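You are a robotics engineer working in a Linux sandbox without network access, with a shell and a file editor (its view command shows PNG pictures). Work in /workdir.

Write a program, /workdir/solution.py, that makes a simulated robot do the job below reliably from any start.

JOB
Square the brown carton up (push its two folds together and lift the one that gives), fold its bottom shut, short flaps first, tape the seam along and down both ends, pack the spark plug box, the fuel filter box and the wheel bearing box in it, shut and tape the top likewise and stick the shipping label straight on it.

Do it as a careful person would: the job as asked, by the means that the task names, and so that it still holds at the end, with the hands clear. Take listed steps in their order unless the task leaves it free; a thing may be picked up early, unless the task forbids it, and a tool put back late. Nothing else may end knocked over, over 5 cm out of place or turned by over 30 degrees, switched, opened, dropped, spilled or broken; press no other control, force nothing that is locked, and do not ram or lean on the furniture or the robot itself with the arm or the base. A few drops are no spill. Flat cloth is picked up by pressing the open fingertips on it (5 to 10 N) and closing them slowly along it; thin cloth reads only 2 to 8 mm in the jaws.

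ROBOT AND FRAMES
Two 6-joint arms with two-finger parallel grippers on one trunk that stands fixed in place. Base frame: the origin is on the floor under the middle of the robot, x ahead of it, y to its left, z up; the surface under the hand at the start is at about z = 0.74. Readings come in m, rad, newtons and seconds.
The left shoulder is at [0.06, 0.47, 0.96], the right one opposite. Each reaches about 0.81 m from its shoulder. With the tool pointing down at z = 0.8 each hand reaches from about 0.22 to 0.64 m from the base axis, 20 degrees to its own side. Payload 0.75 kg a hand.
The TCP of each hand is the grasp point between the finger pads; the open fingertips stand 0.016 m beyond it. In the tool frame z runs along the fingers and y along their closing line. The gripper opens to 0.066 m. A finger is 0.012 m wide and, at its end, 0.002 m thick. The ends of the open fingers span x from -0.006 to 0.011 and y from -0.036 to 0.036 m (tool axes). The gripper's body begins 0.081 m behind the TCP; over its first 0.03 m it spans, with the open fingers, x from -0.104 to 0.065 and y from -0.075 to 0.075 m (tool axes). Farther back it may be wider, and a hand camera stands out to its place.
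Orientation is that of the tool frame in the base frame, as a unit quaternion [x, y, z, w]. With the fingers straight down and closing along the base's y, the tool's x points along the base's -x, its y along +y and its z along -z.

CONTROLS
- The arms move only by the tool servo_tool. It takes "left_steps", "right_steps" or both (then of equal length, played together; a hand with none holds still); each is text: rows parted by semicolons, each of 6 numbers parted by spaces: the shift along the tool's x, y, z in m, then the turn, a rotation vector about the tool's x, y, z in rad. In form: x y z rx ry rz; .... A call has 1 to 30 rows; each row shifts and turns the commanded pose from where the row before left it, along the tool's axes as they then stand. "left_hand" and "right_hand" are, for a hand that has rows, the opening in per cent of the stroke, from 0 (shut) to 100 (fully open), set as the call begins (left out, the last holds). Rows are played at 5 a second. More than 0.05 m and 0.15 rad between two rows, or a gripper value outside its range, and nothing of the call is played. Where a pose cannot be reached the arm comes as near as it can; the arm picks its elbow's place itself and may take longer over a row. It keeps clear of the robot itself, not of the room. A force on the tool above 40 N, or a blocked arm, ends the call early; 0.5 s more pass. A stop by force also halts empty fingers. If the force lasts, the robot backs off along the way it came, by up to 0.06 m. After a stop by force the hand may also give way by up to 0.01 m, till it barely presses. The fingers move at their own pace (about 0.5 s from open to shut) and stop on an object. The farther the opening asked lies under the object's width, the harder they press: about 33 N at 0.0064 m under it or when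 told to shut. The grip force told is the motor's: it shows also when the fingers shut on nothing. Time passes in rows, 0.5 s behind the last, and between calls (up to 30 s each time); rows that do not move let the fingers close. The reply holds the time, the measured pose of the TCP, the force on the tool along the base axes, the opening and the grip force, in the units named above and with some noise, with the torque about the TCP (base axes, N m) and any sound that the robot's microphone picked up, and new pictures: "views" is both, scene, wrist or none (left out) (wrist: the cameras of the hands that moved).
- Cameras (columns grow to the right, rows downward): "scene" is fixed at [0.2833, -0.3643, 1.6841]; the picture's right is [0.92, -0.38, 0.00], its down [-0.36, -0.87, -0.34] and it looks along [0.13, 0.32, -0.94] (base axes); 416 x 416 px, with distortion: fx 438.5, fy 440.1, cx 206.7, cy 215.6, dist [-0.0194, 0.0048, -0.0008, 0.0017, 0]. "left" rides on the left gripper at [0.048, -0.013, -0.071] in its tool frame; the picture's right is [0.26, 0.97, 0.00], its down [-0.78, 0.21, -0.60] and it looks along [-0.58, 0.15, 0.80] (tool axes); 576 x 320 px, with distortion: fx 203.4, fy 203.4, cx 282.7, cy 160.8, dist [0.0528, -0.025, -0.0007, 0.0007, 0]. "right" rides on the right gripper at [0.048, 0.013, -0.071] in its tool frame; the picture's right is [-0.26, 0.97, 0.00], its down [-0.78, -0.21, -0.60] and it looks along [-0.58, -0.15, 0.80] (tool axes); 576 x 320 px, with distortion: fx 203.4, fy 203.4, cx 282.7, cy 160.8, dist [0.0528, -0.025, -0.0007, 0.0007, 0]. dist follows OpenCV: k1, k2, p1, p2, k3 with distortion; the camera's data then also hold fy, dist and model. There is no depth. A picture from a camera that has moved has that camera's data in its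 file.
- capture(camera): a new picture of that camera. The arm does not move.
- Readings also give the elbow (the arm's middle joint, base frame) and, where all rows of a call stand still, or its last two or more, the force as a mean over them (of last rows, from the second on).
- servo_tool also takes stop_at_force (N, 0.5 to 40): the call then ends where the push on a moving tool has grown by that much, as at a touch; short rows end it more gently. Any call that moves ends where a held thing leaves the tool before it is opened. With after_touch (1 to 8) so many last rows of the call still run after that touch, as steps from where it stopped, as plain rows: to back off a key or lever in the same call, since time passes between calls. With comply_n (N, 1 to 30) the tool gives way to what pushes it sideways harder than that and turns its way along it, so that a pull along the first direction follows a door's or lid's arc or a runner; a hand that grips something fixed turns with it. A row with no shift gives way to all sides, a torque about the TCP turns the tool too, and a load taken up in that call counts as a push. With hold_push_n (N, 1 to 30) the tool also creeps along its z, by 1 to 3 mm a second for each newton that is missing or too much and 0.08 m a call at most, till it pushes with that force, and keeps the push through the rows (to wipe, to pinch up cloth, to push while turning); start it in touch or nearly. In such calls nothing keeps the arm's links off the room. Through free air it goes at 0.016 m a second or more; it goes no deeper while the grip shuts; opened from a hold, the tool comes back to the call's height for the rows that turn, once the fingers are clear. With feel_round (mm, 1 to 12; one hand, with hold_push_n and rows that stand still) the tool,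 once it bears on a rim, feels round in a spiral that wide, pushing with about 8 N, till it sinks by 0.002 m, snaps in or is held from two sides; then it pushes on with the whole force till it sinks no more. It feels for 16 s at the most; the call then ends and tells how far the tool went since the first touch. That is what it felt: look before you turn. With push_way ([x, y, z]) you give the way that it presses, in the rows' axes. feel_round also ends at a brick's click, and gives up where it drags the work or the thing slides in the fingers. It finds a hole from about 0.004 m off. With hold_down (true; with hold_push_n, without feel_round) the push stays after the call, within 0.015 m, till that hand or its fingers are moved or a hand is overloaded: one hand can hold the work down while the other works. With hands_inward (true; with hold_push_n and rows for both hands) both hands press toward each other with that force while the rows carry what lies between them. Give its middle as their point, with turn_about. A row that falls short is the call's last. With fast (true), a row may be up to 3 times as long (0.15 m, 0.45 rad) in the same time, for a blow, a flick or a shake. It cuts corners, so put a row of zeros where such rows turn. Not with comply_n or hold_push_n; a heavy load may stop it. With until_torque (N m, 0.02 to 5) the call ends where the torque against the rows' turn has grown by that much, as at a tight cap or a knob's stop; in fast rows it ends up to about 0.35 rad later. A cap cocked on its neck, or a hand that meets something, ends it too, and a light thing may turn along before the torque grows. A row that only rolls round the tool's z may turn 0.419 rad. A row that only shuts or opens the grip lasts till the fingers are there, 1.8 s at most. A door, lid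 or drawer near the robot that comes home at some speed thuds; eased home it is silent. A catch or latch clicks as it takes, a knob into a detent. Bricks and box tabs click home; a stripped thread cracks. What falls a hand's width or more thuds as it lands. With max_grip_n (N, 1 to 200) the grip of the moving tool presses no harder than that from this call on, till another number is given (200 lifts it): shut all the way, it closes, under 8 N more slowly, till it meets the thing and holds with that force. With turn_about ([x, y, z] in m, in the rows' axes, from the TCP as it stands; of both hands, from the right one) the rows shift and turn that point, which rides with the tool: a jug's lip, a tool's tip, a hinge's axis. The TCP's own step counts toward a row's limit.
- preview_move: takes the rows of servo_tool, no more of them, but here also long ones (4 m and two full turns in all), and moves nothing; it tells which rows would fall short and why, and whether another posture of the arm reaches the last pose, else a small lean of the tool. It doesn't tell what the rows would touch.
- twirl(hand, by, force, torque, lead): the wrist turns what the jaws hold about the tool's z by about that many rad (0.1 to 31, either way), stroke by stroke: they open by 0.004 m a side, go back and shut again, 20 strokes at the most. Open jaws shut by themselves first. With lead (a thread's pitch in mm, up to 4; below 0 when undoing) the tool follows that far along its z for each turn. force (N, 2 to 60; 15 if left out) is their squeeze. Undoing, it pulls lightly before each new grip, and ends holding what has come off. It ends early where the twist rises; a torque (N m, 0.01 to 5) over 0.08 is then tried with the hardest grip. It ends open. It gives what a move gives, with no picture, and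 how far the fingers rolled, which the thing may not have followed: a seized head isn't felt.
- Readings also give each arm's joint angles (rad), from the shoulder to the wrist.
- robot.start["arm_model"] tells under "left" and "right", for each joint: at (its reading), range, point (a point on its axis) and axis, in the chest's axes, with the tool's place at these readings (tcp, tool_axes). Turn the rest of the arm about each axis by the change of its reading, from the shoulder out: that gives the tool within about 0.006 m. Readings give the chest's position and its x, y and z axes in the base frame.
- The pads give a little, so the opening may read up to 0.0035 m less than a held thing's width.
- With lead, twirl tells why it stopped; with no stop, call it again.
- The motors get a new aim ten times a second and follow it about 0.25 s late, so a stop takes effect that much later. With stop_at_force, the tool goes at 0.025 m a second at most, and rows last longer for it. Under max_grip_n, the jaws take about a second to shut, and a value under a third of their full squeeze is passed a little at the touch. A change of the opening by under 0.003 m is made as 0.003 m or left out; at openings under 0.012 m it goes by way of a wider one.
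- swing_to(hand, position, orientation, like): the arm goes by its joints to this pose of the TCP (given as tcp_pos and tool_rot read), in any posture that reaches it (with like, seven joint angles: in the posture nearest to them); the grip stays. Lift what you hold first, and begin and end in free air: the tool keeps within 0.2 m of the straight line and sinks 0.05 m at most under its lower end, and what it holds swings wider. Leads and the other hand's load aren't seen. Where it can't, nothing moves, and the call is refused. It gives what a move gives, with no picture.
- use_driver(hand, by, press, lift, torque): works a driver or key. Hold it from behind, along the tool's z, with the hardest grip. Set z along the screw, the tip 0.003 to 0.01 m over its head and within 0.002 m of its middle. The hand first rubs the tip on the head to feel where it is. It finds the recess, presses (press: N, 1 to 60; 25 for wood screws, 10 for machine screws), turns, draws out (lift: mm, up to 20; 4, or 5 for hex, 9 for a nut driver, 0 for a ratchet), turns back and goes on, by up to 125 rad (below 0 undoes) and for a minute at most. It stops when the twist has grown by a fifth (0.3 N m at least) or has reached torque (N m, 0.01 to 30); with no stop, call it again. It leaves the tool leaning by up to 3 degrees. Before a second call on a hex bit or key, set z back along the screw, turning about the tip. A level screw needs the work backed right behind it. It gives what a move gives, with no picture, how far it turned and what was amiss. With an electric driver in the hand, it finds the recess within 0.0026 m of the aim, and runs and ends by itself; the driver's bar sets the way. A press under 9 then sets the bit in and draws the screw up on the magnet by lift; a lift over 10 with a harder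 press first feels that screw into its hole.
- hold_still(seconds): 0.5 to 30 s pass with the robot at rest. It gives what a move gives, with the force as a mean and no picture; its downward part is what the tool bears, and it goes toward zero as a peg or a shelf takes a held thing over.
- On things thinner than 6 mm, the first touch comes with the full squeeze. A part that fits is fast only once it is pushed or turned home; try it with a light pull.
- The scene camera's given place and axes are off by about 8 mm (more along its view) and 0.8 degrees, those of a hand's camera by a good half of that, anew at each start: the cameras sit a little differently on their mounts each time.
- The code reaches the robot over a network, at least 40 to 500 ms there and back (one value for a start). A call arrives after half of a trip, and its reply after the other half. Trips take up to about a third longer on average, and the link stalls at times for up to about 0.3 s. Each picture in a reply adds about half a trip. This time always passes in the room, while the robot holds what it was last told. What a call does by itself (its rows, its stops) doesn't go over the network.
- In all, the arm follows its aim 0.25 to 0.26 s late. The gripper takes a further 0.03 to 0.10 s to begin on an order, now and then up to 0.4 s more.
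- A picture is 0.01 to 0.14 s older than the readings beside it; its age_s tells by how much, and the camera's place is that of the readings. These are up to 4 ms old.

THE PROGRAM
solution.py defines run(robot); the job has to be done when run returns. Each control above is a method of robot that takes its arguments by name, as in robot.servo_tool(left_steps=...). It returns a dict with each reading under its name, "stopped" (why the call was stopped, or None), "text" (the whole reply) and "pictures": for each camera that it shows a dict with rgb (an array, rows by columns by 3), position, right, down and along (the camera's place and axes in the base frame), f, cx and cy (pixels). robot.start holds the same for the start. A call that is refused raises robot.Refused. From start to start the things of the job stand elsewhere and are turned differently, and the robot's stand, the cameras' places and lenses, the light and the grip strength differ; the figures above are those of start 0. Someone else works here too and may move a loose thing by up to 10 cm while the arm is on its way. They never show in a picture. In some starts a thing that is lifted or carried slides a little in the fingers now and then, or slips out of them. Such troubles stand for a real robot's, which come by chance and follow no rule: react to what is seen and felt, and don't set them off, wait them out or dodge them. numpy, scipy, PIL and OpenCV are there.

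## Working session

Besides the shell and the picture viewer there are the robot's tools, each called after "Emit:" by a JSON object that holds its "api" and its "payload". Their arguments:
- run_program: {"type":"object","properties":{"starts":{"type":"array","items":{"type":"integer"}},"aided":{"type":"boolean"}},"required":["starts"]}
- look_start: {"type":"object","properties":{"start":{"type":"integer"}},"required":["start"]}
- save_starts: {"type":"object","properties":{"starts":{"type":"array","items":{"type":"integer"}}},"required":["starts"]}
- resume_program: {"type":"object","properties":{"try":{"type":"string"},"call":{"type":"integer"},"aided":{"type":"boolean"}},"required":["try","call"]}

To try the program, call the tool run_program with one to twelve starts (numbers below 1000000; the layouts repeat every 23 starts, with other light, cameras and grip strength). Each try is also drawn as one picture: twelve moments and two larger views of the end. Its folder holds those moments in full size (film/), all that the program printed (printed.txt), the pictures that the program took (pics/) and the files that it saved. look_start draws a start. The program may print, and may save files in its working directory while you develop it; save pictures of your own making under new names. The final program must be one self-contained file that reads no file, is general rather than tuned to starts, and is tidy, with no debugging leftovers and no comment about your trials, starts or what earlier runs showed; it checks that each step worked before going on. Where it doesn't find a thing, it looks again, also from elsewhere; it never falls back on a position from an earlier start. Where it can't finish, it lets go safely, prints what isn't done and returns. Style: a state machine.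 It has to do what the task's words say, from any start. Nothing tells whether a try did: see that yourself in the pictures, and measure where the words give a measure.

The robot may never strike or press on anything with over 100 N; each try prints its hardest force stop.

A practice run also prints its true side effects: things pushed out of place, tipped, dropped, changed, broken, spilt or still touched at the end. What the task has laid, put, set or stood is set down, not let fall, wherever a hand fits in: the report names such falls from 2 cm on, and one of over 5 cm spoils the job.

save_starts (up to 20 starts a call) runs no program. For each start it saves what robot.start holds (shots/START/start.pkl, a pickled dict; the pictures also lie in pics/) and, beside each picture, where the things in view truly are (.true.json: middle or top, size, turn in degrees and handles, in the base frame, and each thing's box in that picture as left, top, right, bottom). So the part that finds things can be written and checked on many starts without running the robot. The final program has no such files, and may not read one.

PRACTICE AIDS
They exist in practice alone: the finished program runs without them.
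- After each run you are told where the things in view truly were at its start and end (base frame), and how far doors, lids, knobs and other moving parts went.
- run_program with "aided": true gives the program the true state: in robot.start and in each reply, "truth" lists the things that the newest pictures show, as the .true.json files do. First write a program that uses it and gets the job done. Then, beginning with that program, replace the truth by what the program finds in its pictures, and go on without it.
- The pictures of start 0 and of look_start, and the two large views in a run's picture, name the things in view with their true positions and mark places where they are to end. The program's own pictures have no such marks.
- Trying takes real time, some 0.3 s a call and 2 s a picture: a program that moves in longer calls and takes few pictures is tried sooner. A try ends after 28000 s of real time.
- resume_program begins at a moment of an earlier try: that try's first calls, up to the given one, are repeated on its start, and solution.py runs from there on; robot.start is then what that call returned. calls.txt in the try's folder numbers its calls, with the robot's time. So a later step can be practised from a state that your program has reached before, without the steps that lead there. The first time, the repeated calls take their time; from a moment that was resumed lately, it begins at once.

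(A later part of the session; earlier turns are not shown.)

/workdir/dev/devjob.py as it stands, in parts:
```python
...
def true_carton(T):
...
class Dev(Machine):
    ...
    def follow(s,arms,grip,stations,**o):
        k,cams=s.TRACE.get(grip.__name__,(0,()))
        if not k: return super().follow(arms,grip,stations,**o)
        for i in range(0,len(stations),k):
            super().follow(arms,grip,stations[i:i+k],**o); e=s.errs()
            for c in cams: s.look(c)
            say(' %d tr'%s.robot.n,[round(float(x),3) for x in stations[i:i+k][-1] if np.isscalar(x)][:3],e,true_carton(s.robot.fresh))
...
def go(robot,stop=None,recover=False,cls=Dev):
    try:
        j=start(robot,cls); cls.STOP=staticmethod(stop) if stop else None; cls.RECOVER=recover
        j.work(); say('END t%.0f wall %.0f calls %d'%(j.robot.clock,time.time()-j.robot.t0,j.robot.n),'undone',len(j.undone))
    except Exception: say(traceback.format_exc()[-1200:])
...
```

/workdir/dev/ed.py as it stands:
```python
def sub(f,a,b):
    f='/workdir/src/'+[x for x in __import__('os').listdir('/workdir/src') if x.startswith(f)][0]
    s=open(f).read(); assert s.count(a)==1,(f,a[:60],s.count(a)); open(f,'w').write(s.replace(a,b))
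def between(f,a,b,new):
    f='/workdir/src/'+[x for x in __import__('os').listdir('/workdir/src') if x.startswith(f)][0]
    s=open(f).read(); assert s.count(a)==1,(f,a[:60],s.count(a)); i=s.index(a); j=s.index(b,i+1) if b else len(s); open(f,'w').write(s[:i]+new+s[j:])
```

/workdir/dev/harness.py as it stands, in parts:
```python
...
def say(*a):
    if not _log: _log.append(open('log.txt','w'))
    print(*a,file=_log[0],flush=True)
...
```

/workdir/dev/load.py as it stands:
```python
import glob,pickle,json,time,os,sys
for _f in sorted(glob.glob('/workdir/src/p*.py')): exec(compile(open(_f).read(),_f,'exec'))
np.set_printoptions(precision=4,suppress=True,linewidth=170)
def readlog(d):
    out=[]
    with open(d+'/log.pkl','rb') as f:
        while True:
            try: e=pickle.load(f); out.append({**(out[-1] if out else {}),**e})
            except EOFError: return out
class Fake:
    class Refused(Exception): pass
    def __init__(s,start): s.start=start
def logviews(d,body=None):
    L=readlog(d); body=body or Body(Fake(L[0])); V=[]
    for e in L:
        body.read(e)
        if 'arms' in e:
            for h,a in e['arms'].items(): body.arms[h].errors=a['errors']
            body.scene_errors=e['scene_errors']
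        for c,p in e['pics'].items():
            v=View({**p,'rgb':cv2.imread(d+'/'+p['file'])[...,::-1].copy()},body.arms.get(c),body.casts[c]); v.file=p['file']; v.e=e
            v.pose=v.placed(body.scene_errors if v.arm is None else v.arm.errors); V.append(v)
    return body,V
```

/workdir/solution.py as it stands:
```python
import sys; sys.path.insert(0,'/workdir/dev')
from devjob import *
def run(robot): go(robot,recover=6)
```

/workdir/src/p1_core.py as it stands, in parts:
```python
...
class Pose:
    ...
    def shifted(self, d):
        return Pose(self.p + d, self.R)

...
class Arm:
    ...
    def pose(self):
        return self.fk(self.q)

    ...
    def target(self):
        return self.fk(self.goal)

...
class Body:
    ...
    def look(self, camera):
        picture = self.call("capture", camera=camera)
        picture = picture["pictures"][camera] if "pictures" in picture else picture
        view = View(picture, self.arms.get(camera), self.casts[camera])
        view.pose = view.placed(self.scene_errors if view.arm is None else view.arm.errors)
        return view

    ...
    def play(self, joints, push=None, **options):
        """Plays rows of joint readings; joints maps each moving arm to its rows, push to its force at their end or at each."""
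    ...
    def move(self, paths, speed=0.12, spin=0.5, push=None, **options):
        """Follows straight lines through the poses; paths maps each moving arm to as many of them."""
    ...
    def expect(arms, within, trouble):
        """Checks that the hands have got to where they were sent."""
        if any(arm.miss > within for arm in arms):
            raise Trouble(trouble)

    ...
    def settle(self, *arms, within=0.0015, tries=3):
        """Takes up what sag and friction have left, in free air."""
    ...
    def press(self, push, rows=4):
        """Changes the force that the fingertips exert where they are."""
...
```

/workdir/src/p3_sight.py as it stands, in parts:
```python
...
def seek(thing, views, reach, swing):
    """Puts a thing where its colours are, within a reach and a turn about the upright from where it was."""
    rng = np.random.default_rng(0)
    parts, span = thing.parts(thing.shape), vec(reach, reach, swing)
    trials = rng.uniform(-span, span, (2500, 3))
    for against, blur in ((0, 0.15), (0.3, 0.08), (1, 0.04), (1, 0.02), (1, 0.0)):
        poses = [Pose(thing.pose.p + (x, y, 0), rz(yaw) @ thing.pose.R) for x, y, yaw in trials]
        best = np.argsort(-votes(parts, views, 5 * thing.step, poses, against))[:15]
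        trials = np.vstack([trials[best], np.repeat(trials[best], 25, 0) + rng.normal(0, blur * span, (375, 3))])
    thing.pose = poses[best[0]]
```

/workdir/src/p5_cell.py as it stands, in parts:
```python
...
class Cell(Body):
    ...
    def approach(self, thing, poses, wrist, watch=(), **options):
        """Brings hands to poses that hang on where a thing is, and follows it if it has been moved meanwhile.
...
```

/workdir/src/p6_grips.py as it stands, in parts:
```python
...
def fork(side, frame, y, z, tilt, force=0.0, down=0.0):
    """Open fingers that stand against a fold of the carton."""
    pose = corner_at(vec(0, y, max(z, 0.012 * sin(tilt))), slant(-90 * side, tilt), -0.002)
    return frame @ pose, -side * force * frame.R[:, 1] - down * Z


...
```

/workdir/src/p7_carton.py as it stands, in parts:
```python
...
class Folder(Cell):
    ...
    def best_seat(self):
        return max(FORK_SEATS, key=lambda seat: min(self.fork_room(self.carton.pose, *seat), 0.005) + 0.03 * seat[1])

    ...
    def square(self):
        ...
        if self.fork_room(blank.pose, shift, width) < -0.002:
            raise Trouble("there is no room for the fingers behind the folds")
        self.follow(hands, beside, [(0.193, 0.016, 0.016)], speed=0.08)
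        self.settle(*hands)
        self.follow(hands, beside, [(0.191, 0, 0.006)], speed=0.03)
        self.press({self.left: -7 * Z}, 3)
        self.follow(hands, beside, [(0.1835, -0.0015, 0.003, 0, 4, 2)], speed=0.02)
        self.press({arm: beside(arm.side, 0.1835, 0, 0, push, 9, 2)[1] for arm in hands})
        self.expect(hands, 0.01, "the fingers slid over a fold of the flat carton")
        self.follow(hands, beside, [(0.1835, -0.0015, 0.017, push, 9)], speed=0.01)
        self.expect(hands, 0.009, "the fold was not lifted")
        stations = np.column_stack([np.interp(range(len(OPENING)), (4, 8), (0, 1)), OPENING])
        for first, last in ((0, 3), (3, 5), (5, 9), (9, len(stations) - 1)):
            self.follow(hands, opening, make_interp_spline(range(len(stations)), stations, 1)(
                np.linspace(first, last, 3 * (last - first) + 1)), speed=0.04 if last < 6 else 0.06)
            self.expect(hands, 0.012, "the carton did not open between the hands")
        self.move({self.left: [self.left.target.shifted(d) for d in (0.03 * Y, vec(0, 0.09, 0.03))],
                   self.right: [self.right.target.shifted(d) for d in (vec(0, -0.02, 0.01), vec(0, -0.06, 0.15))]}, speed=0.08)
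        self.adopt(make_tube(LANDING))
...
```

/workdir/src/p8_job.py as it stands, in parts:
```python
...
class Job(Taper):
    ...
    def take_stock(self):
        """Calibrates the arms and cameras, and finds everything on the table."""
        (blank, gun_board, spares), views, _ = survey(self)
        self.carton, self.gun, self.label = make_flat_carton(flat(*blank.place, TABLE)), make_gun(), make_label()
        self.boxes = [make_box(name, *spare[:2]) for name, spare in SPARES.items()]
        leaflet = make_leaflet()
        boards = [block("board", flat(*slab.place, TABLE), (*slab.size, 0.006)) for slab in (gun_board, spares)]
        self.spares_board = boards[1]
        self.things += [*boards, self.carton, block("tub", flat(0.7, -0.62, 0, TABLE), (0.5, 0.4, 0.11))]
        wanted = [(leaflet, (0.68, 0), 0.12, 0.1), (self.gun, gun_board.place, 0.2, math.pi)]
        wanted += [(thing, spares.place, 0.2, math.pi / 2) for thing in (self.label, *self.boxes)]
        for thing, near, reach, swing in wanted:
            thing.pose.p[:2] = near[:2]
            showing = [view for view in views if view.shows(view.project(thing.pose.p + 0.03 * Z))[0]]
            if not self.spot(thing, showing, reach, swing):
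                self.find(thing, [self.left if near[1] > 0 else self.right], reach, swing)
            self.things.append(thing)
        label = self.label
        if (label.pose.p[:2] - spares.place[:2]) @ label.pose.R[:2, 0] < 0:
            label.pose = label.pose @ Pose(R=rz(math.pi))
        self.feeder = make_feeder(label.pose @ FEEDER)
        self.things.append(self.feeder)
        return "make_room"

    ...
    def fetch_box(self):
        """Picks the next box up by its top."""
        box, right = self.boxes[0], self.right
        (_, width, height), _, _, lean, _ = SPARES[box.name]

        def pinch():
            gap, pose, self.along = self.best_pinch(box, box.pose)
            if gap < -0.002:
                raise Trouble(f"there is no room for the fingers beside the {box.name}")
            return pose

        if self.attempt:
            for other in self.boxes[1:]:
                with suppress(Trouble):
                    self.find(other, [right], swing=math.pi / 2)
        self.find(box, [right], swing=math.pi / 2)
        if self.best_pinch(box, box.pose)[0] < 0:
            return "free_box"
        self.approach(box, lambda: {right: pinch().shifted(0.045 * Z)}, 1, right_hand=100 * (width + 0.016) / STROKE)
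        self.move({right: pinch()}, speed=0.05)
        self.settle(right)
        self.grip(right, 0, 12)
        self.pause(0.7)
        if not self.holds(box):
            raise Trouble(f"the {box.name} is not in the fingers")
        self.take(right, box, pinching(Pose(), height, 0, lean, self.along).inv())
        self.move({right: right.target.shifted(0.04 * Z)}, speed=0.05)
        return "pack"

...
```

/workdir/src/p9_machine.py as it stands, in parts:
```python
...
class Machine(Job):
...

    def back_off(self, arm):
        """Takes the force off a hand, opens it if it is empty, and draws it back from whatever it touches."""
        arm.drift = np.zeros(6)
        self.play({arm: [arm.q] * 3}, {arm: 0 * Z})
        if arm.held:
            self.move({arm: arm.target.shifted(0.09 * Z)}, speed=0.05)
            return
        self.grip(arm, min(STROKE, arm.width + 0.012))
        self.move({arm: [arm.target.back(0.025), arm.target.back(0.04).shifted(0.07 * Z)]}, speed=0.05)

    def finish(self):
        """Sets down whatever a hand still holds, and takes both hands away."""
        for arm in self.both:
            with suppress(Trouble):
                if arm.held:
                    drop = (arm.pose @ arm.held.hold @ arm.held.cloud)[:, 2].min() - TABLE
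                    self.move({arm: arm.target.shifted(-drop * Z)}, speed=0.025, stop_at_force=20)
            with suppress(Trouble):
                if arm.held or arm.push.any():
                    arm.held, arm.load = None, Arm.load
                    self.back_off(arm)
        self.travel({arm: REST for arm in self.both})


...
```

```bash
cd /workdir; cat src/p2_survey.py; cat dev/build.sh; cat dev/devjob.py; cat dev/t84.py
```

```text
# ---------------------------------------------------------------- survey

def balance(views):
    """Sets the colour cast of one camera by the green of the table."""
    tints = []
    for view in views:
        uv = view.project(lattice((0.3, -0.5, TABLE), (0.66, 0.5, TABLE), 0.01))
        tints += [pick(view.tints, uv[None])[0][view.shows(uv)]]
    tints = np.vstack(tints)
    tints = tints[(tints[:, 0] > 4.1) & (tints[:, 1] < -0.02)]
    green = np.median(tints[tints[:, 1] < np.percentile(tints[:, 1], 70)], axis=0)
    views[0].cast += np.clip(green - (4.75, -0.16, 0.07), (-0.5, -0.1, -0.12), (0.5, 0.1, 0.12))


def ridge_points(image, least):
    """Sub-pixel places where the image rises most steeply, and the way it rises there."""
    gx, gy = (cv2.GaussianBlur(cv2.Sobel(image, cv2.CV_32F, i, 1 - i) / 8, (0, 0), 0.7) for i in (1, 0))
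    slope = np.hypot(gx, gy)
    v, u = np.nonzero(slope > max(least, np.percentile(slope, 85)))
    uv, peak = np.column_stack([u, v]).astype(float), slope[v, u]
    way = np.column_stack([gx[v, u], gy[v, u]]) / peak[:, None]
    before, after = pick(slope, np.stack([uv - way, uv + way], 1)).T
    keep = (peak > before) & (peak >= after)
    uv += way * (0.5 * (before - after) / np.minimum(before - 2 * peak + after, -1e-9))[:, None]
    return uv[keep], way[keep]


def tan_edges(view):
    """Rays to the border between card or wood and the table, and its inward normals."""
    r, g, _ = np.moveaxis(view.smooth, 2, 0)
    uv, way = ridge_points((r - g) / cv2.GaussianBlur(r + g, (0, 0), 3), 0.015)
    beside = uv[:, None] + way[:, None] * vec(3, 4, -3, -4)[:, None]
    keep = (pick(view.colours, beside, cv2.INTER_NEAREST) == (TAN, TAN, MAT, MAT)).all(1)
    if not keep.any():
        return np.zeros((0, 3)), np.zeros((0, 2))
    return view.sights(uv[keep][::3]), way[keep][::3]


class Slab:
    """A flat tan thing on the table: the flat carton or a board.

    Each stretch of its outline is given as: outward normal, from and to along the side, and the
    distance out and height of its upper and of its lower edge.
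    """

    def __init__(self, size, stretches, near, reach, yaws):
        self.size, self.near, self.reach, self.yaws = size, near, reach, yaws
        self.normals = np.array([s[0] for s in stretches])
        self.figures = np.array([s[1:] for s in stretches])
        self.place = None

    def sides(self, place, eye):
        """Both ends and the outward normal of each stretch, as seen from the eye."""
        frame = flat(*place, TABLE)
        eye = frame.inv() @ eye
        first, last, out1, z1, out2, z2 = self.figures.T
        out = self.normals @ eye
        upper = (out1 - out) / (eye[2] - z1) > (out2 - out) / (eye[2] - z2)
        middle = self.normals * np.where(upper, out1, out2)[:, None] + np.where(upper, z1, z2)[:, None] * Z
        along = abs(self.normals[:, [1, 0, 2]])
        return (frame @ (middle + along * first[:, None]), frame @ (middle + along * last[:, None]),
                self.normals @ frame.R.T)


def board(size, near):
    a, b = size[0] / 2, size[1] / 2
    stretches = [(n, -along, along, out, 0.006, out, 0.0005) for n, out, along in
                 ((X, a, b), (-X, a, b), (Y, b, a), (-Y, b, a))]
    return Slab(size, stretches, near, 0.16, (-90, 90))


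def flat_carton():
    stretches = [(Y, -0.045, 0.045, 0.185, 0.006, 0.185, 0.0005), (-Y, -0.045, 0.045, 0.185, 0.012, 0.185, 0.005)]
    for n in (X, -X):
        flap = sorted(n[0] * vec(0.055, 0.12))
        stretches += [(n, 0.04, 0.18, 0.1225, 0.009, 0.1258, 0.002), (n, -0.03, 0.03, 0.1258, 0.012, 0.1258, 0.0005),
                      (n, -0.18, -0.04, 0.1258, 0.012, 0.1225, 0.003),
                      (Y, *flap, 0.182, 0.006, 0.182, 0.0005), (-Y, *flap, 0.182, 0.012, 0.182, 0.005)]
    return Slab((0.252, 0.366), stretches, (0.45, 0.02), 0.16, (-45, 46))


class Plan:
    """A level grid of points over the table."""

    def __init__(self, low, high, step):
        self.step = step
        self.xs, self.ys = (np.arange(a, b, step) for a, b in zip(low, high))
        self.x, self.y = np.meshgrid(self.xs, self.ys, indexing="ij")

    def warp(self, view, image, z):
        points = np.stack([self.x, self.y, np.full_like(self.x, z)], -1)
        return pick(image.astype(np.float32), view.project(points).reshape(*self.x.shape, 2))

    def box_kernel(self, size, yaw, rim):
        """Masks of a turned rectangle and of a rim round it."""
        n = int((math.hypot(*size) / 2 + rim) / self.step) + 1
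        x, y = np.meshgrid(*[np.arange(-n, n + 1) * self.step] * 2, indexing="ij")
        c, s = math.cos(yaw), math.sin(yaw)
        out = np.maximum(abs(c * x + s * y) - size[0] / 2, abs(c * y - s * x) - size[1] / 2)
        return (out <= 0).astype(np.float32), ((out > 0) & (out < rim)).astype(np.float32), out

    def best(self, score, allowed):
        i = np.unravel_index(np.argmax(np.where(allowed, score, -np.inf)), score.shape)
        return score[i], self.x[i], self.y[i]


def correlate(image, kernel):
    return cv2.filter2D(image, -1, kernel, borderType=cv2.BORDER_CONSTANT)


def guess_slabs(views, slabs):
    """Rough places of the slabs, from a plan of tan and table votes."""
    plan = Plan((0.1, -0.7), (0.9, 0.7), 0.005)
    tan = sum(plan.warp(v, v.colours == TAN, BOARD_TOP) for v in views)
    table = sum(plan.warp(v, v.colours == MAT, BOARD_TOP) for v in views)
    bare, wood = table / (tan + table + 0.5), tan / (tan + table + 0.5)
    for slab in slabs:
        allowed = np.hypot(plan.x - slab.near[0], plan.y - slab.near[1]) < slab.reach
        found = []
        for yaw in np.arange(*slab.yaws, 3) * DEG:
            inside, rim, out = plan.box_kernel(slab.size, yaw, 0.02)
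            border = inside * (out > -0.02)
            score = (correlate(bare, rim / rim.sum() - inside / inside.sum() - border / border.sum())
                     + correlate(wood, border / border.sum()))
            found.append((*plan.best(score, allowed), yaw))
        score, *slab.place = max(found)
        if score < 0.5:
            raise Trouble("the flat carton and the two boards were not all seen")
        local = flat(*slab.place).inv() @ np.stack([plan.x, plan.y, 0 * plan.x], -1)
        taken = (abs(local[..., :2]) < vec(*slab.size) / 2).all(-1)
        bare[taken], wood[taken] = 0.5, 0.0


def outlines(slabs, places, eye):
    return [np.vstack(part) for part in zip(*(s.sides(p, eye) for s, p in zip(slabs, places)))]


def side_planes(start, end, eye):
    normals = np.cross(start - eye, end - eye)
    return normals / np.linalg.norm(normals, axis=1, keepdims=True)


def match_sides(pose, rays, inward, sides, gate):
    """For each edge ray the side that it belongs to, or -1."""
    start, end, outward = sides
    planes = side_planes(start, end, pose.p)
    planes *= -np.sign((planes * outward).sum(1))[:, None]
    rays = rays @ pose.R.T
    hits = pose.p + rays * ((BOARD_TOP - pose.p[2]) / np.minimum(rays[:, 2:], -1e-3))
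    along = ((hits[:, None] - start) * (end - start)).sum(2) / ((end - start) ** 2).sum(1)
    facing = (planes @ pose.R)[:, :2]
    facing /= np.linalg.norm(facing, axis=1, keepdims=True)
    miss = abs(rays @ planes.T)
    miss[(abs(along - 0.5) > 0.5 + 0.3 * gate / np.linalg.norm(end - start, axis=1))
         | (inward @ facing.T < 0.9)] = np.inf
    return np.where(miss.min(1) < gate, miss.argmin(1), -1)


def calibrate(body, views, slabs):
    """Fits the errors of both arms and all cameras, and the slabs' places, to the edges in the views."""
    arm_spread = np.r_[0.02, 0.01, 0.012, 0.05, 0.04, 0.025, [0.005] * 3, 0.006, 0.01, 0.002, [0.005] * 3, [0.006] * 3]
    spread = np.r_[arm_spread, arm_spread, 0.005, 0.005, 0.012, [0.009] * 3, [1.0] * 3 * len(slabs)]
    spans = {body.left: slice(0, 18), body.right: slice(18, 36), None: slice(36, 42)}
    prior = np.r_[np.zeros(42), np.ravel([s.place for s in slabs])]
    edges = [tan_edges(v) for v in views]

    def misses(x, view, rays, which):
        pose = view.placed(x[spans[view.arm]])
        start, end, _ = outlines(slabs, x[42:].reshape(-1, 3), view.told.p)
        return ((rays @ pose.R.T) * side_planes(start, end, pose.p)[which]).sum(1) * view.focal[0]

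    x = prior.copy()
    for gate in (30, 24, 18, 13, 9, 6, 4, 3, 2.5, 2.5):
        H, g = np.diag(spread ** -2), (x - prior) / spread ** 2
        shares = []
        for view, (rays, inward) in zip(views, edges):
            view.pose = view.placed(x[spans[view.arm]])
            sides = outlines(slabs, x[42:].reshape(-1, 3), view.pose.p)
            which = match_sides(view.pose, rays, inward, sides, gate / view.focal[0])
            shares.append(((which >= 0).sum(), len(which)))
            rays, which = rays[which >= 0], which[which >= 0]
            r = misses(x, view, rays, which)
            columns = np.r_[np.arange(42)[spans[view.arm]], 42:len(x)]
            J = np.column_stack([misses(x + 1e-5 * np.eye(len(x))[c], view, rays, which) - r for c in columns]) / 1e-5
            weight = 0.15 / (1 + (3 * r / gate) ** 2) / (gate / 2.5) ** 2
            H[np.ix_(columns, columns)] += J.T @ (J * weight[:, None])
            g[columns] += J.T @ (weight * r)
        x -= np.linalg.solve(H, g)
    for arm in body.arms.values():
        arm.errors = x[spans[arm]].copy()
    body.scene_errors = x[36:42].copy()
    for view in views:
        view.pose = view.placed(x[spans[view.arm]])
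    for slab, place in zip(slabs, x[42:].reshape(-1, 3)):
        slab.place = place
    return np.array(shares)


def make_slabs():
    return [flat_carton(), board((0.35, 0.16), (0.48, 0.35)), board((0.35, 0.22), (0.45, -0.32))]


REST = vec(-0.25, -0.55, 2.1, 0.0, 1.45, -0.25)
SURVEY = np.array([[-0.1, -0.62, 2.72, 0.88, 0.62, -2.67], [0.47, 0.66, 1.12, -0.36, 1.72, -2.66],
                   [0.8, 0.15, 1.86, -0.09, 1.02, -2.01], [1.45, -0.12, 2.28, -1.48, 1.39, -1.31],
                   [0.53, 0.13, 2.0, -0.58, 0.57, -0.91], [0.7, -0.14, 2.55, 1.94, 0.48, -0.6],
                   [0.56, 0.3, 1.58, 0.39, 1.71, -0.1], [0.95, -0.11, 2.12, 0.13, 0.63, 0.89],
                   [0.18, 0.18, 1.89, 1.17, 1.17, 1.93], [0.54, 0.56, 1.17, 0.04, 1.48, 2.02]])


def survey(body):
    """Looks at the table from many sides, calibrates, and returns the slabs and the views."""
    arms = (body.left, body.right)
    for arm in arms:
        body.swing(arm, REST)
    views = [body.look("scene")]
    for q in SURVEY:
        body.sweep({arm: q for arm in arms})
        body.pause(0.5)
        views += [body.look(arm.name) for arm in arms]
    body.sweep({arm: REST for arm in arms})
    for arm in (None, *arms):
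        balance([view for view in views if view.arm is arm])
    slabs = make_slabs()
    for _ in range(2):
        guess_slabs(views, slabs)
        shares = calibrate(body, views, slabs)
    return slabs, views, shares
#!/bin/bash
cat /workdir/src/p*.py > /workdir/solution.py; cd /workdir; python3 -c "import ast;ast.parse(open('solution.py').read())" && wc solution.py
"""Dev(Machine): logs, checkpoints per state (ck_<n>_<state>.pkl), resumes by clock+joints."""
from harness import *
import load
def mm(v): return np.round(np.asarray(v)*1000).astype(int).tolist()
def dg(v): return np.round(np.asarray(v)/DEG).astype(int).tolist()
def true_carton(T):
    g=lambda n:T.get(('brown carton '+n).strip())
    W={n:vec(*g(n)['centre']) for n in ('','back wall','left wall','right wall') if g(n)}
    fl=' '.join('%s%s%.0f'%(w[2][0].upper(),w[3][0],t['now']) for n,t in sorted(T.items()) for w in [n.split()] if n.endswith('flap') and abs(t['now'])>3)
    if len(W)<3: return 'walls %d %s'%(len(W),fl)
    for a,b,c,d in (('','back wall','left wall','right wall'),('left wall','right wall','','back wall')):
        for a,b in ((a,b),(b,a)):
            if a not in W: W[a]=W[c]+W[d]-W[b]
    c=np.mean(list(W.values()),0); x=W['left wall']-W['right wall']; y=W['']-W['back wall']
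    s=math.asin(np.clip(unit(x)@unit(y),-1,1))/DEG
    if abs(unit(x)[2])>0.03 or abs(unit(y)[2])>0.03: fl+=' rise%.0f/%.0f'%(math.asin(unit(x)[2])/DEG,math.asin(unit(y)[2])/DEG)
    if abs(unit(x)[2])<0.5: h=wrap(math.atan2(x[1],x[0]),math.pi)/DEG
    else: h=wrap(math.atan2(y[1],y[0])-math.pi/2,math.pi)/DEG
    return 'TRUE %s h%.1f s%.1f %s'%(mm(c),h,s,fl)
class Dev(Machine):
    STOP=None; RECOVER=False; QUIET=False
    def fit(s,thing,views):
        before=thing.pose; got=[]; real=load.refine
        def spy(*a,**k): r=real(*a,**k); got.append(r); got.append((thing.pose,thing.shape)); return r
        load.refine=spy
        try: ok=super().fit(thing,views)
        finally: load.refine=real
        if s.state!='take_stock' or not ok:
            (sh,n),(P,S)=got[:2]; d,a=before.gap(P); T=s.robot.fresh; t=''
            if thing.name=='carton': t='%s %s'%(dg(S[:5]),true_carton(T))
            else:
                nm={'flat carton':'brown carton','tape gun':'red tape gun','label':'shipping label'}.get(thing.name,thing.name)
                tt=[v for k,v in T.items() if k.endswith(nm)]
                if tt: t='TRUE %s y%.0f'%(mm(tt[0]['centre']),tt[0]['yaw'])
            say(' %d fit %s %s v%d %.2f/%d d%.0f,%.1f %s h%.1f %s'%(s.robot.n,thing.name[:6],'ok' if ok else 'NO',len(views),sh,n,d*1000,a/DEG,mm(P.p),math.atan2(-P.R[0,1],P.R[1,1])/DEG,t))
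        return ok
    def expect(s,arms,within,trouble):
        if max(a.miss for a in arms)>0.55*within:
            say(' %d exp %s: %s'%(s.robot.n,trouble[:22],' '.join('%s%s F%s'%(a.name[0],mm(a.pose.p-a.target.p),np.round(a.force).astype(int).tolist()) for a in arms)))
        super().expect(arms,within,trouble)
    def gauge(s,arm,*spread):
        before=arm.held.hold; super().gauge(arm,*spread); G=arm.pose@before; t=s.robot.fresh.get('red tape gun')
        if arm.held is s.gun: tr=gun_off(G,true_gun(t,G)) if t else ''
        else:
            t=[v for k,v in s.robot.fresh.items() if k.endswith(arm.held.name)]
            tr='%s yaw%.0f tilt%.0f'%(mm(G.inv()@vec(*t[0]['centre'])),wrap(t[0]['yaw']*DEG-G.yaw,math.pi/2)/DEG,t[0]['tilt']) if t else ''
        say(' %d gauge'%s.robot.n,gun_off(G,arm.held.pose),dg(arm.held.shape),'TRUE',tr)
    def take_aim(s):
        super().take_aim(); t=s.robot.fresh.get('red tape gun'); G=s.left.pose@s.gun.hold
        say(' %d aim'%s.robot.n,gun_off(G,s.gun.pose),'TRUE',gun_off(G,true_gun(t,G)) if t else '')
    def roll(s,*st,**k):
        super().roll(*st,**k); t=s.robot.fresh.get('red tape gun'); K=s.carton.pose; G=s.left.pose@s.gun.hold
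        if t: G=true_gun(t,G)
        k=K.inv()@G; say(' %d roll'%s.robot.n,[round(float(x),3) for x in st[-1]],'T' if t else 'm',mm(k.p),'lean %.0f ax %s'%(math.atan2(-k.R[0,0],-k.R[2,0])/DEG,dg(k.R[[0,2],2])),'r',mm(s.right.pose.p-s.right.target.p),'dw%.1f'%((s.left.width-s.handle_width)*1000))
    def tape_in(s,v):
        r=super().tape_in(v); keep=load.SEAM; d=np.arange(0.004,0.1,0.003); load.SEAM=np.r_[-END-SHEET-d,END+SHEET+d]
        try: f=super().tape_in(v).reshape(2,-1)
        finally: load.SEAM=keep
        if v.arm: say('  tape',v.arm.name[0],''.join('-.#'[int(x)+1] for x in r),'legs',[''.join('-.#'[int(x)+1] for x in row) for row in f if row.any()])
        return r
    TRACE={}
    def errs(s): return ' '.join('%s%s F%s'%(a.name[0],mm(a.pose.p-a.target.p),np.round(a.force).astype(int).tolist()) for a in s.both)
    def follow(s,arms,grip,stations,**o):
        k,cams=s.TRACE.get(grip.__name__,(0,()))
        if not k: return super().follow(arms,grip,stations,**o)
        for i in range(0,len(stations),k):
            super().follow(arms,grip,stations[i:i+k],**o); e=s.errs()
            for c in cams: s.look(c)
            say(' %d tr'%s.robot.n,[round(float(x),3) for x in stations[i:i+k][-1] if np.isscalar(x)][:3],e,true_carton(s.robot.fresh))
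    def checkpoint(s,name=None):
        if 'clock' not in s.robot.last: s.pause(0.5)
        px=s.robot; s.robot=None; e=px.last
        key=(round(e['clock'],2),tuple(np.round(s.left.q,3)),tuple(np.round(s.right.q,3)))
        fn='ck_%03d_%s.pkl'%(px.n,name or s.state); cls=s.__class__; s.__class__=Dev; pickle.dump((s,px.n),open(fn,'wb')); s.robot=px; s.__class__=cls
        with open('ck_index.txt','a') as f: f.write(json.dumps([key[0],key[1]+key[2],fn,px.n])+'\n')
    def step(s):
        if s.STOP and s.STOP(s): say('STOP before',s.state,s.end,'call',s.robot.n,'t%.0f'%s.robot.clock); s.state=None; return
        if s.robot.n: s.checkpoint()
        say('== %s %s call %d t%.0f'%(s.state,s.end,s.robot.n,s.robot.clock))
        super().step()
    def recover(s,trouble):
        say('TROUBLE',s.state,s.end,'call',s.robot.n,trouble,[l.strip().split('/')[-1] for l in traceback.format_exc().splitlines() if '/src/p' in l][1:4])
        for c in ('scene','left','right'): s.look(c)
        say(true_carton(s.robot.fresh)); s.troubles=getattr(s,'troubles',0)+1
        if s.troubles>s.RECOVER: return None
        return super().recover(trouble)
def start(robot,cls=Dev):
    e=robot.start
    if e['clock']<0.5:
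        px=Proxy(robot); j=cls(px); px.body=j; return j
    best=None
    for d,line in [(f.split('/')[-2],l) for f in sorted(glob.glob('/workdir/runs/*/ck_index.txt')) for l in open(f)]:
        t,q,fn,n=json.loads(line)
        qq=np.r_[np.delete(e['left_joint angles'],2),np.delete(e['right_joint angles'],2)] if 'left_joint angles' in e else np.array(q)
        miss=abs(t-e['clock'])+100*abs(qq-q).max()
        if best is None or miss<=best[0]: best=(miss,d,fn)
    j,n=pickle.load(open('/workdir/runs/%s/%s'%best[1:],'rb')); j.__class__=cls; j.troubles=0
    if 'blank' in j.__dict__ and j.carton is None: j.carton=j.blank
    if not hasattr(j,'undone'): j.visits=Counter(); j.undone=Machine(robot).undone
    px=Proxy(robot,n); j.robot=px; px.body=j; j.read(e); say('RESUMED',best); return j
def go(robot,stop=None,recover=False,cls=Dev):
    try:
        j=start(robot,cls); cls.STOP=staticmethod(stop) if stop else None; cls.RECOVER=recover
        j.work(); say('END t%.0f wall %.0f calls %d'%(j.robot.clock,time.time()-j.robot.t0,j.robot.n),'undone',len(j.undone))
    except Exception: say(traceback.format_exc()[-1200:])
def true_gun(t,G):
    from scipy.optimize import least_squares
    def f(x):
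        P=G@nudge(x)
        return np.r_[(P@vec(-0.141,0.05,0)-t['centre'])/0.0005,(P@vec(-0.234,0.033,0)-t['handles'][0])/0.0005,(math.acos(min(1,P.R[2,2]))/DEG-t['tilt'])/0.4,wrap(P.yaw-t['yaw']*DEG)/DEG/0.4*np.hypot(*P.R[:2,0]),x[3:]/0.1]
    return G@nudge(least_squares(f,np.zeros(6)).x)
def gun_off(G,P):
    D=G.inv()@P; return '%s %s'%(mm(D.p),np.round(rotvec(D.R)/DEG,1).tolist())
from rect import *
import re
rows=[]
for d in sorted(sum((glob.glob('../runs/%s_start*'%r) for r in sys.argv[1:]),[])):
    run=d.split('/')[-1]; txt=open(d+'/log.txt').read(); E=entries(run)
    cks=sorted(glob.glob(d+'/ck_*_square.pkl'))
    for a,ck in enumerate(cks):
        j,n=pickle.load(open(ck,'rb')); nxt=re.search(r'== square \w+ call %d .*?\n(.*?)\n== (\w+)'%n,txt,re.S)
        ok=nxt and nxt[2]=='stand_up'
        ks=[k for k in range(n+1,n+40) if k in E and E[k]['call']=='servo_tool' and np.linalg.norm(E[k]['arms']['right']['push'])>20]
        if not ks: continue
        s=''; K=j.carton.pose
        for k in (ks[0]-1,ks[0],ks[0]+1,ks[0]+2):
            e=E[k]
            if 'left_tcp_pos' not in e: continue
            j.read(e); P=[K.inv()@(arm.pose@vec(-0.002,0,TIP)) for arm in j.both]
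            s+=' |%5.1f z%2.0f,%2.0f F%2.0f'%((P[0]-P[1])[1]*1000,P[0][2]*1000,P[1][2]*1000,-(K.R[:,1]@j.right.force)/2+(K.R[:,1]@j.left.force)/2)
        rows.append((bool(ok),a,'%-8s%d w%2.0f%s'%(run.replace('_start',':'),a,j.right.width*1000,s)))
good=[r[2] for r in rows if r[0]]
print('\n'.join(r[2] for r in rows if not r[0])); print('OK',len(good)); print('\n'.join(good[::3]))
```

```bash
cd /workdir/dev; cp -r ../src src_bak_123; python3 - <<'E'
from ed import *
sub('p3','''        trials = np.vstack([trials[best], np.repeat(trials[best], 25, 0) + rng.normal(0, blur * span, (375, 3))])
''','''        trials = np.vstack([trials[best], np.repeat(trials[best], 25, 0) + rng.normal(0, blur * span, (375, 3))])
        trials[:, :2] = np.clip(trials[:, :2], -reach, reach)
''')
sub('p8','''        wanted += [(thing, spares.place, 0.2, math.pi / 2) for thing in (self.label, *self.boxes)]
''','''        wanted += [(self.label, spares.place, 0.12, math.pi / 2)] + [(box, spares.place, 0.2, math.pi / 2) for box in self.boxes]
''')
sub('p9','''        with suppress(Trouble):
            if holds_down:
                self.press({right: -18 * Z})
        for arm in [left] if holds_down else self.both:
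''','''        hands = [left] if holds_down else self.both
        with suppress(Trouble):
            if holds_down:
                self.press({right: -18 * Z})
            self.relax(hands)
        for arm in hands:
''')
sub('p9','''    def back_off(self, arm):
        """Takes the force off a hand, opens it if it is empty, and draws it back from whatever it touches."""
        arm.drift = np.zeros(6)
        self.play({arm: [arm.q] * 3}, {arm: 0 * Z})
''','''    def relax(self, hands):
        """Takes the force off the hands, and draws them away from what they pushed sideways."""
        ways = {arm: np.clip(-0.005 * arm.push, -0.02, 0.02) * (1, 1, 0) for arm in hands}
        for arm in hands:
            arm.drift = np.zeros(6)
        self.play({arm: [arm.q] * 4 for arm in hands}, {arm: 0 * Z for arm in hands})
        self.move({arm: arm.target.shifted(way) for arm, way in ways.items()}, speed=0.03)

    def back_off(self, arm):
        """Opens a hand if it is empty, and draws it back from whatever it touches."""
''')
sub('p9','''                    arm.held, arm.load = None, Arm.load
                    self.back_off(arm)
''','''                    arm.held, arm.load = None, Arm.load
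                    self.relax([arm])
                    self.back_off(arm)
''')
sub('p7','''self.expect(hands, 0.01, "the fingers slid''','''self.expect(hands, 0.013, "the fingers slid''')
sub('p7','''self.expect(hands, 0.009, "the fold was not lifted")''','''self.expect(hands, 0.013, "the fold was not lifted")''')
E
python3 t84.py 108 110 116 120 123 2>&1 | cut -c1-150; cat f16.py; cat use.sh; cat lg.sh
```

```text
Traceback (most recent call last):
  File "/workdir/dev/t84.py", line 5, in <module>
    run=d.split('/')[-1]; txt=open(d+'/log.txt').read(); E=entries(run)
                              ~~~~^^^^^^^^^^^^^^
FileNotFoundError: [Errno 2] No such file or directory: '../runs/110_start47/log.txt'
from devjob import *
def run(robot): go(robot,lambda s:s.state=='fetch_gun',recover=4)
#!/bin/bash
printf "import sys; sys.path.insert(0,'/workdir/dev')\n" > /workdir/solution.py; cat /workdir/dev/$1.py >> /workdir/solution.py; date
#!/bin/bash
# dev/lg.sh RUN [grep pattern] [tail n]: logs of all starts of a run (default newest)
r=${1:-$(ls -d /workdir/runs/* | tail -1 | xargs basename | cut -d_ -f1)}
for d in $(ls -d /workdir/runs/${r}* | sort -V); do echo "--- $(basename $d)"; grep -E "${2:-.}" $d/log.txt | tail -${3:-1000} | cut -c1-${W:-200} | sed -E 's/, /,/g'; done
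```

```bash
cd /workdir/dev; python3 t84.py 108 116 120 123 2>&1 | cut -c1-150; grep -h "" ../runs/123_start119/log.txt | grep -v "stops so" | head -40 | cut -c1-200
```

```text
108:26  0 w66 |371.3 z 1, 3 F 6 |369.8 z 1, 6 F29 |368.9 z 2,20 F26 |331.1 z 3,79 F-5
108:28  0 w66 |371.0 z 2, 5 F 8 |369.4 z 2, 5 F28 |368.7 z 2,18 F28 |331.3 z 1,79 F-2
116:70  0 w66 |372.0 z 1, 3 F10 |372.6 z 1, 4 F 2
116:74  0 w66 |372.3 z 2, 5 F 9 |369.5 z 2, 6 F31 |369.0 z 2,17 F27 |331.2 z 2,78 F-3
120:102 0 w66 |372.6 z-1, 2 F 8 |373.1 z-0, 3 F30 |371.2 z 1,22 F26 |361.9 z 1,78 F 5
120:109 0 w66 |372.7 z-0, 2 F 9 |371.7 z 1, 2 F28 |370.7 z 0,19 F30 |330.2 z 2,78 F-3
120:94  0 w66 |370.7 z-0, 2 F 8 |370.1 z-0, 3 F27 |369.4 z-1,18 F28 |329.2 z 1,80 F-2
120:94  1 w66 |370.4 z-0, 2 F 8 |370.7 z-1, 3 F32 |370.0 z-0,19 F32 |360.5 z 1,77 F11
123:119 0 w66 |372.4 z 1, 3 F10 |372.3 z 0, 3 F28 |371.2 z 2,18 F26 |325.0 z 5,76 F-5
123:119 1 w66 |372.4 z 1, 1 F 7 |371.3 z 2, 5 F29 |369.7 z 4,24 F25
123:135 0 w66 |371.9 z 0, 2 F 8 |371.9 z 0, 5 F30 |370.8 z 0,20 F28 |362.8 z 1,77 F11
123:135 1 w66 |372.0 z-0, 2 F 9 |371.5 z 0, 3 F34 |371.0 z 0,18 F27 |327.6 z 3,81 F-4
OK 39
108:24  0 w66 |370.7 z 1, 3 F 9 |371.1 z 0, 3 F31 |370.4 z 0,18 F27 |349.3 z 1,78 F 3
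108:31  0 w66 |377.9 z 0, 5 F11 |368.7 z-1, 7 F28 |367.5 z-0,19 F25 |349.7 z 1,75 F 4
108:38  0 w40 |377.4 z 0, 5 F12 |372.2 z 0, 6 F27 |370.3 z-0,20 F26 |350.7 z 1,78 F 5
116:72  0 w66 |372.0 z 1, 4 F 7 |369.1 z 1, 6 F27 |367.9 z 1,21 F25 |347.5 z 2,78 F 1
116:80  0 w66 |375.8 z-1, 6 F10 |371.1 z 0, 6 F31 |370.1 z 1,21 F27 |350.4 z 1,79 F 1
116:89  0 w66 |371.3 z-0, 3 F 7 |368.9 z 0, 5 F27 |367.2 z 0,22 F27 |347.2 z 1,78 F 4
120:102 1 w66 |373.2 z-0, 2 F 6 |372.8 z 0, 2 F28 |371.2 z 1,20 F27 |350.6 z 1,77 F 3
120:107 0 w40 |373.0 z 0, 5 F 8 |370.7 z-0, 6 F28 |369.6 z-0,20 F29 |348.4 z 1,77 F 5
120:92  0 w66 |375.7 z 0, 5 F10 |371.5 z 1, 7 F28 |370.3 z 1,22 F25 |348.9 z 2,80 F 3
120:98  0 w66 |377.5 z-1, 5 F11 |368.2 z-2, 8 F28 |367.4 z-1,20 F24 |349.3 z 0,75 F 7
123:121 0 w66 |376.5 z 0, 6 F10 |368.4 z 1, 9 F28 |368.5 z 1,20 F23 |349.3 z 1,76 F 8
123:127 0 w66 |373.3 z 0, 5 F 9 |370.5 z-1, 7 F31 |369.5 z-1,17 F29 |350.4 z 1,75 F 5
123:133 0 w66 |373.1 z-1, 1 F 9 |373.9 z-1, 1 F28 |373.3 z-1,17 F28 |351.3 z 1,77 F 8
== take_stock bottom call 0 t0
== make_room bottom call 44 t69
== square bottom call 44 t69
 53 fit flat c ok v3 0.82/174 d3,0.3 [442, 23, 740] h22.0 TRUE [405, 94, 742] y-67
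 62 exp the fold was not lifte: l[-2, -1, 0] F[-11, 24, -4] r[5, -2, 1] F[10, -24, -5]
 63 exp the carton did not ope: l[0, -4, 1] F[8, -6, -5] r[-12, 17, 0] F[0, 2, -6]
TROUBLE square bottom call 63 the carton did not open between the hands ['p7_carton.py", line 133, in square', 'p1_core.py", line 482, in expect']
TRUE [434, 18, 746] h-67.3 s85.5  rise1/-3
== find_carton bottom call 72 t120
== make_room bottom call 77 t127
== square bottom call 77 t127
 86 fit flat c ok v3 0.78/174 d3,0.5 [442, 17, 740] h22.2 TRUE [405, 88, 742] y-67
 94 exp the fingers slid over : l[-1, -1, 0] F[-14, 28, -3] r[6, -3, 2] F[16, -22, 0]
 95 exp the fold was not lifte: l[-1, -4, 2] F[-12, 25, -3] r[7, -3, 7] F[23, -15, -3]
TROUBLE square bottom call 95 the fold was not lifted ['p7_carton.py", line 128, in square', 'p1_core.py", line 482, in expect']
TRUE [438, 16, 758] h-66.2 s76.3  rise2/-12
== find_carton bottom call 104 t165
  #105 heard: thud
TROUBLE find_carton bottom call 108 the carton does not lie in any way that can be worked on ['p7_carton.py", line 235, in find_carton']
TRUE [493, 52, 866] h-54.0 s62.4 
== find_carton bottom call 116 t180
== make_room bottom call 121 t189
TROUBLE make_room bottom call 121 the right arm cannot reach [0.672 0.072 0.815] ['p7_carton.py", line 86, in make_room', 'p5_cell.py", line 208, in approach', 'p1_core.py", line 227, in posture']
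TRUE [494, 74, 866] h-28.5 s62.5 
== find_carton bottom call 130 t203
TROUBLE find_carton bottom call 134 the carton does not lie in any way that can be worked on ['p7_carton.py", line 235, in find_carton']
TRUE [494, 74, 866] h-28.5 s62.5 
== find_carton bottom call 143 t222
TROUBLE find_carton bottom call 147 the carton does not lie in any way that can be worked on ['p7_carton.py", line 235, in find_carton']
TRUE [494, 74, 866] h-28.5 s62.5 
== find_carton bottom call 156 t242
TROUBLE find_carton bottom call 160 the carton does not lie in any way that can be worked on ['p7_carton.py", line 235, in find_carton']
TRUE [494, 74, 866] h-28.5 s62.5 
END t247 wall 238 calls 163 undone 6
```

```bash
cd /workdir/dev; cat > f20.py <<'E'
from devjob import *
class T(Dev):
    def square(s):
        blank, hands = s.carton, s.both
        shift, width = s.best_seat()
        def state():
            s.look('scene'); t=true_carton(s.robot.fresh).split(' s')[-1]
            K=blank.pose.inv(); P=[K@(a.pose@vec(-0.002,0,TIP)) for a in hands]
            return 's%s [%.0f z%.0f,%.0f]'%(t.replace('  ',' '),(P[0]-P[1])[1]*1000,P[0][2]*1000,P[1][2]*1000)
        first=True
        for push,lt,rt in [(p,l,r) for p in (16,22) for l,r in ((10,2),(13,2),(16,2),(19,2),(13,8),(16,8),(13,-3),(7,2))]:
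            def beside(side, out, left_up, right_up, force=0.0, left_down=0.0, right_down=0.0):
                if side > 0:
                    return fork(1, blank.pose, out, left_up, lt, force, left_down)
                return fork(-1, blank.pose @ Pose(shift * X), -out, right_up, rt, force, right_down)
            try:
                s.approach(blank, lambda: {arm: beside(arm.side, 0.193, 0.05, 0.05)[0] for arm in hands}, 1, left_hand=100, right_hand=100 * width / STROKE)
                a=true_carton(s.robot.fresh).split(' s')[-1]
                s.follow(hands, beside, [(0.193, 0.016, 0.016)], speed=0.08)
                s.settle(*hands)
                s.follow(hands, beside, [(0.191, 0, 0.006)], speed=0.03)
                s.press({s.left: -7 * Z}, 3)
                s.follow(hands, beside, [(0.1835, -0.0015, 0.003, 0, 4, 2)], speed=0.02)
                s.press({arm: beside(arm.side, 0.1835, 0, 0, push, 9, 2)[1] for arm in hands})
                b=state()
                s.follow(hands, beside, [(0.1835, -0.0015, 0.017, push, 9)], speed=0.01)
                c=state()
                s.follow(hands, beside, [(0.1835, -0.0015, 0.0, push, 9,2)], speed=0.02)
                say('V',push,lt,rt,'rest',a,'| push',b,'| lift',c)
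                s.press({arm:0*Z for arm in hands})
                s.follow(hands, beside, [(0.193, 0.004, 0.006),(0.193, 0.03, 0.03)], speed=0.04)
            except Trouble as t:
                say('V',push,lt,rt,'TROUBLE',t); s.relax(hands)
                for arm in hands: s.back_off(arm)
        return None
def run(robot): go(robot,cls=T)
E
./use.sh f20
```

```text
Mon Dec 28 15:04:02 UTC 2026
```

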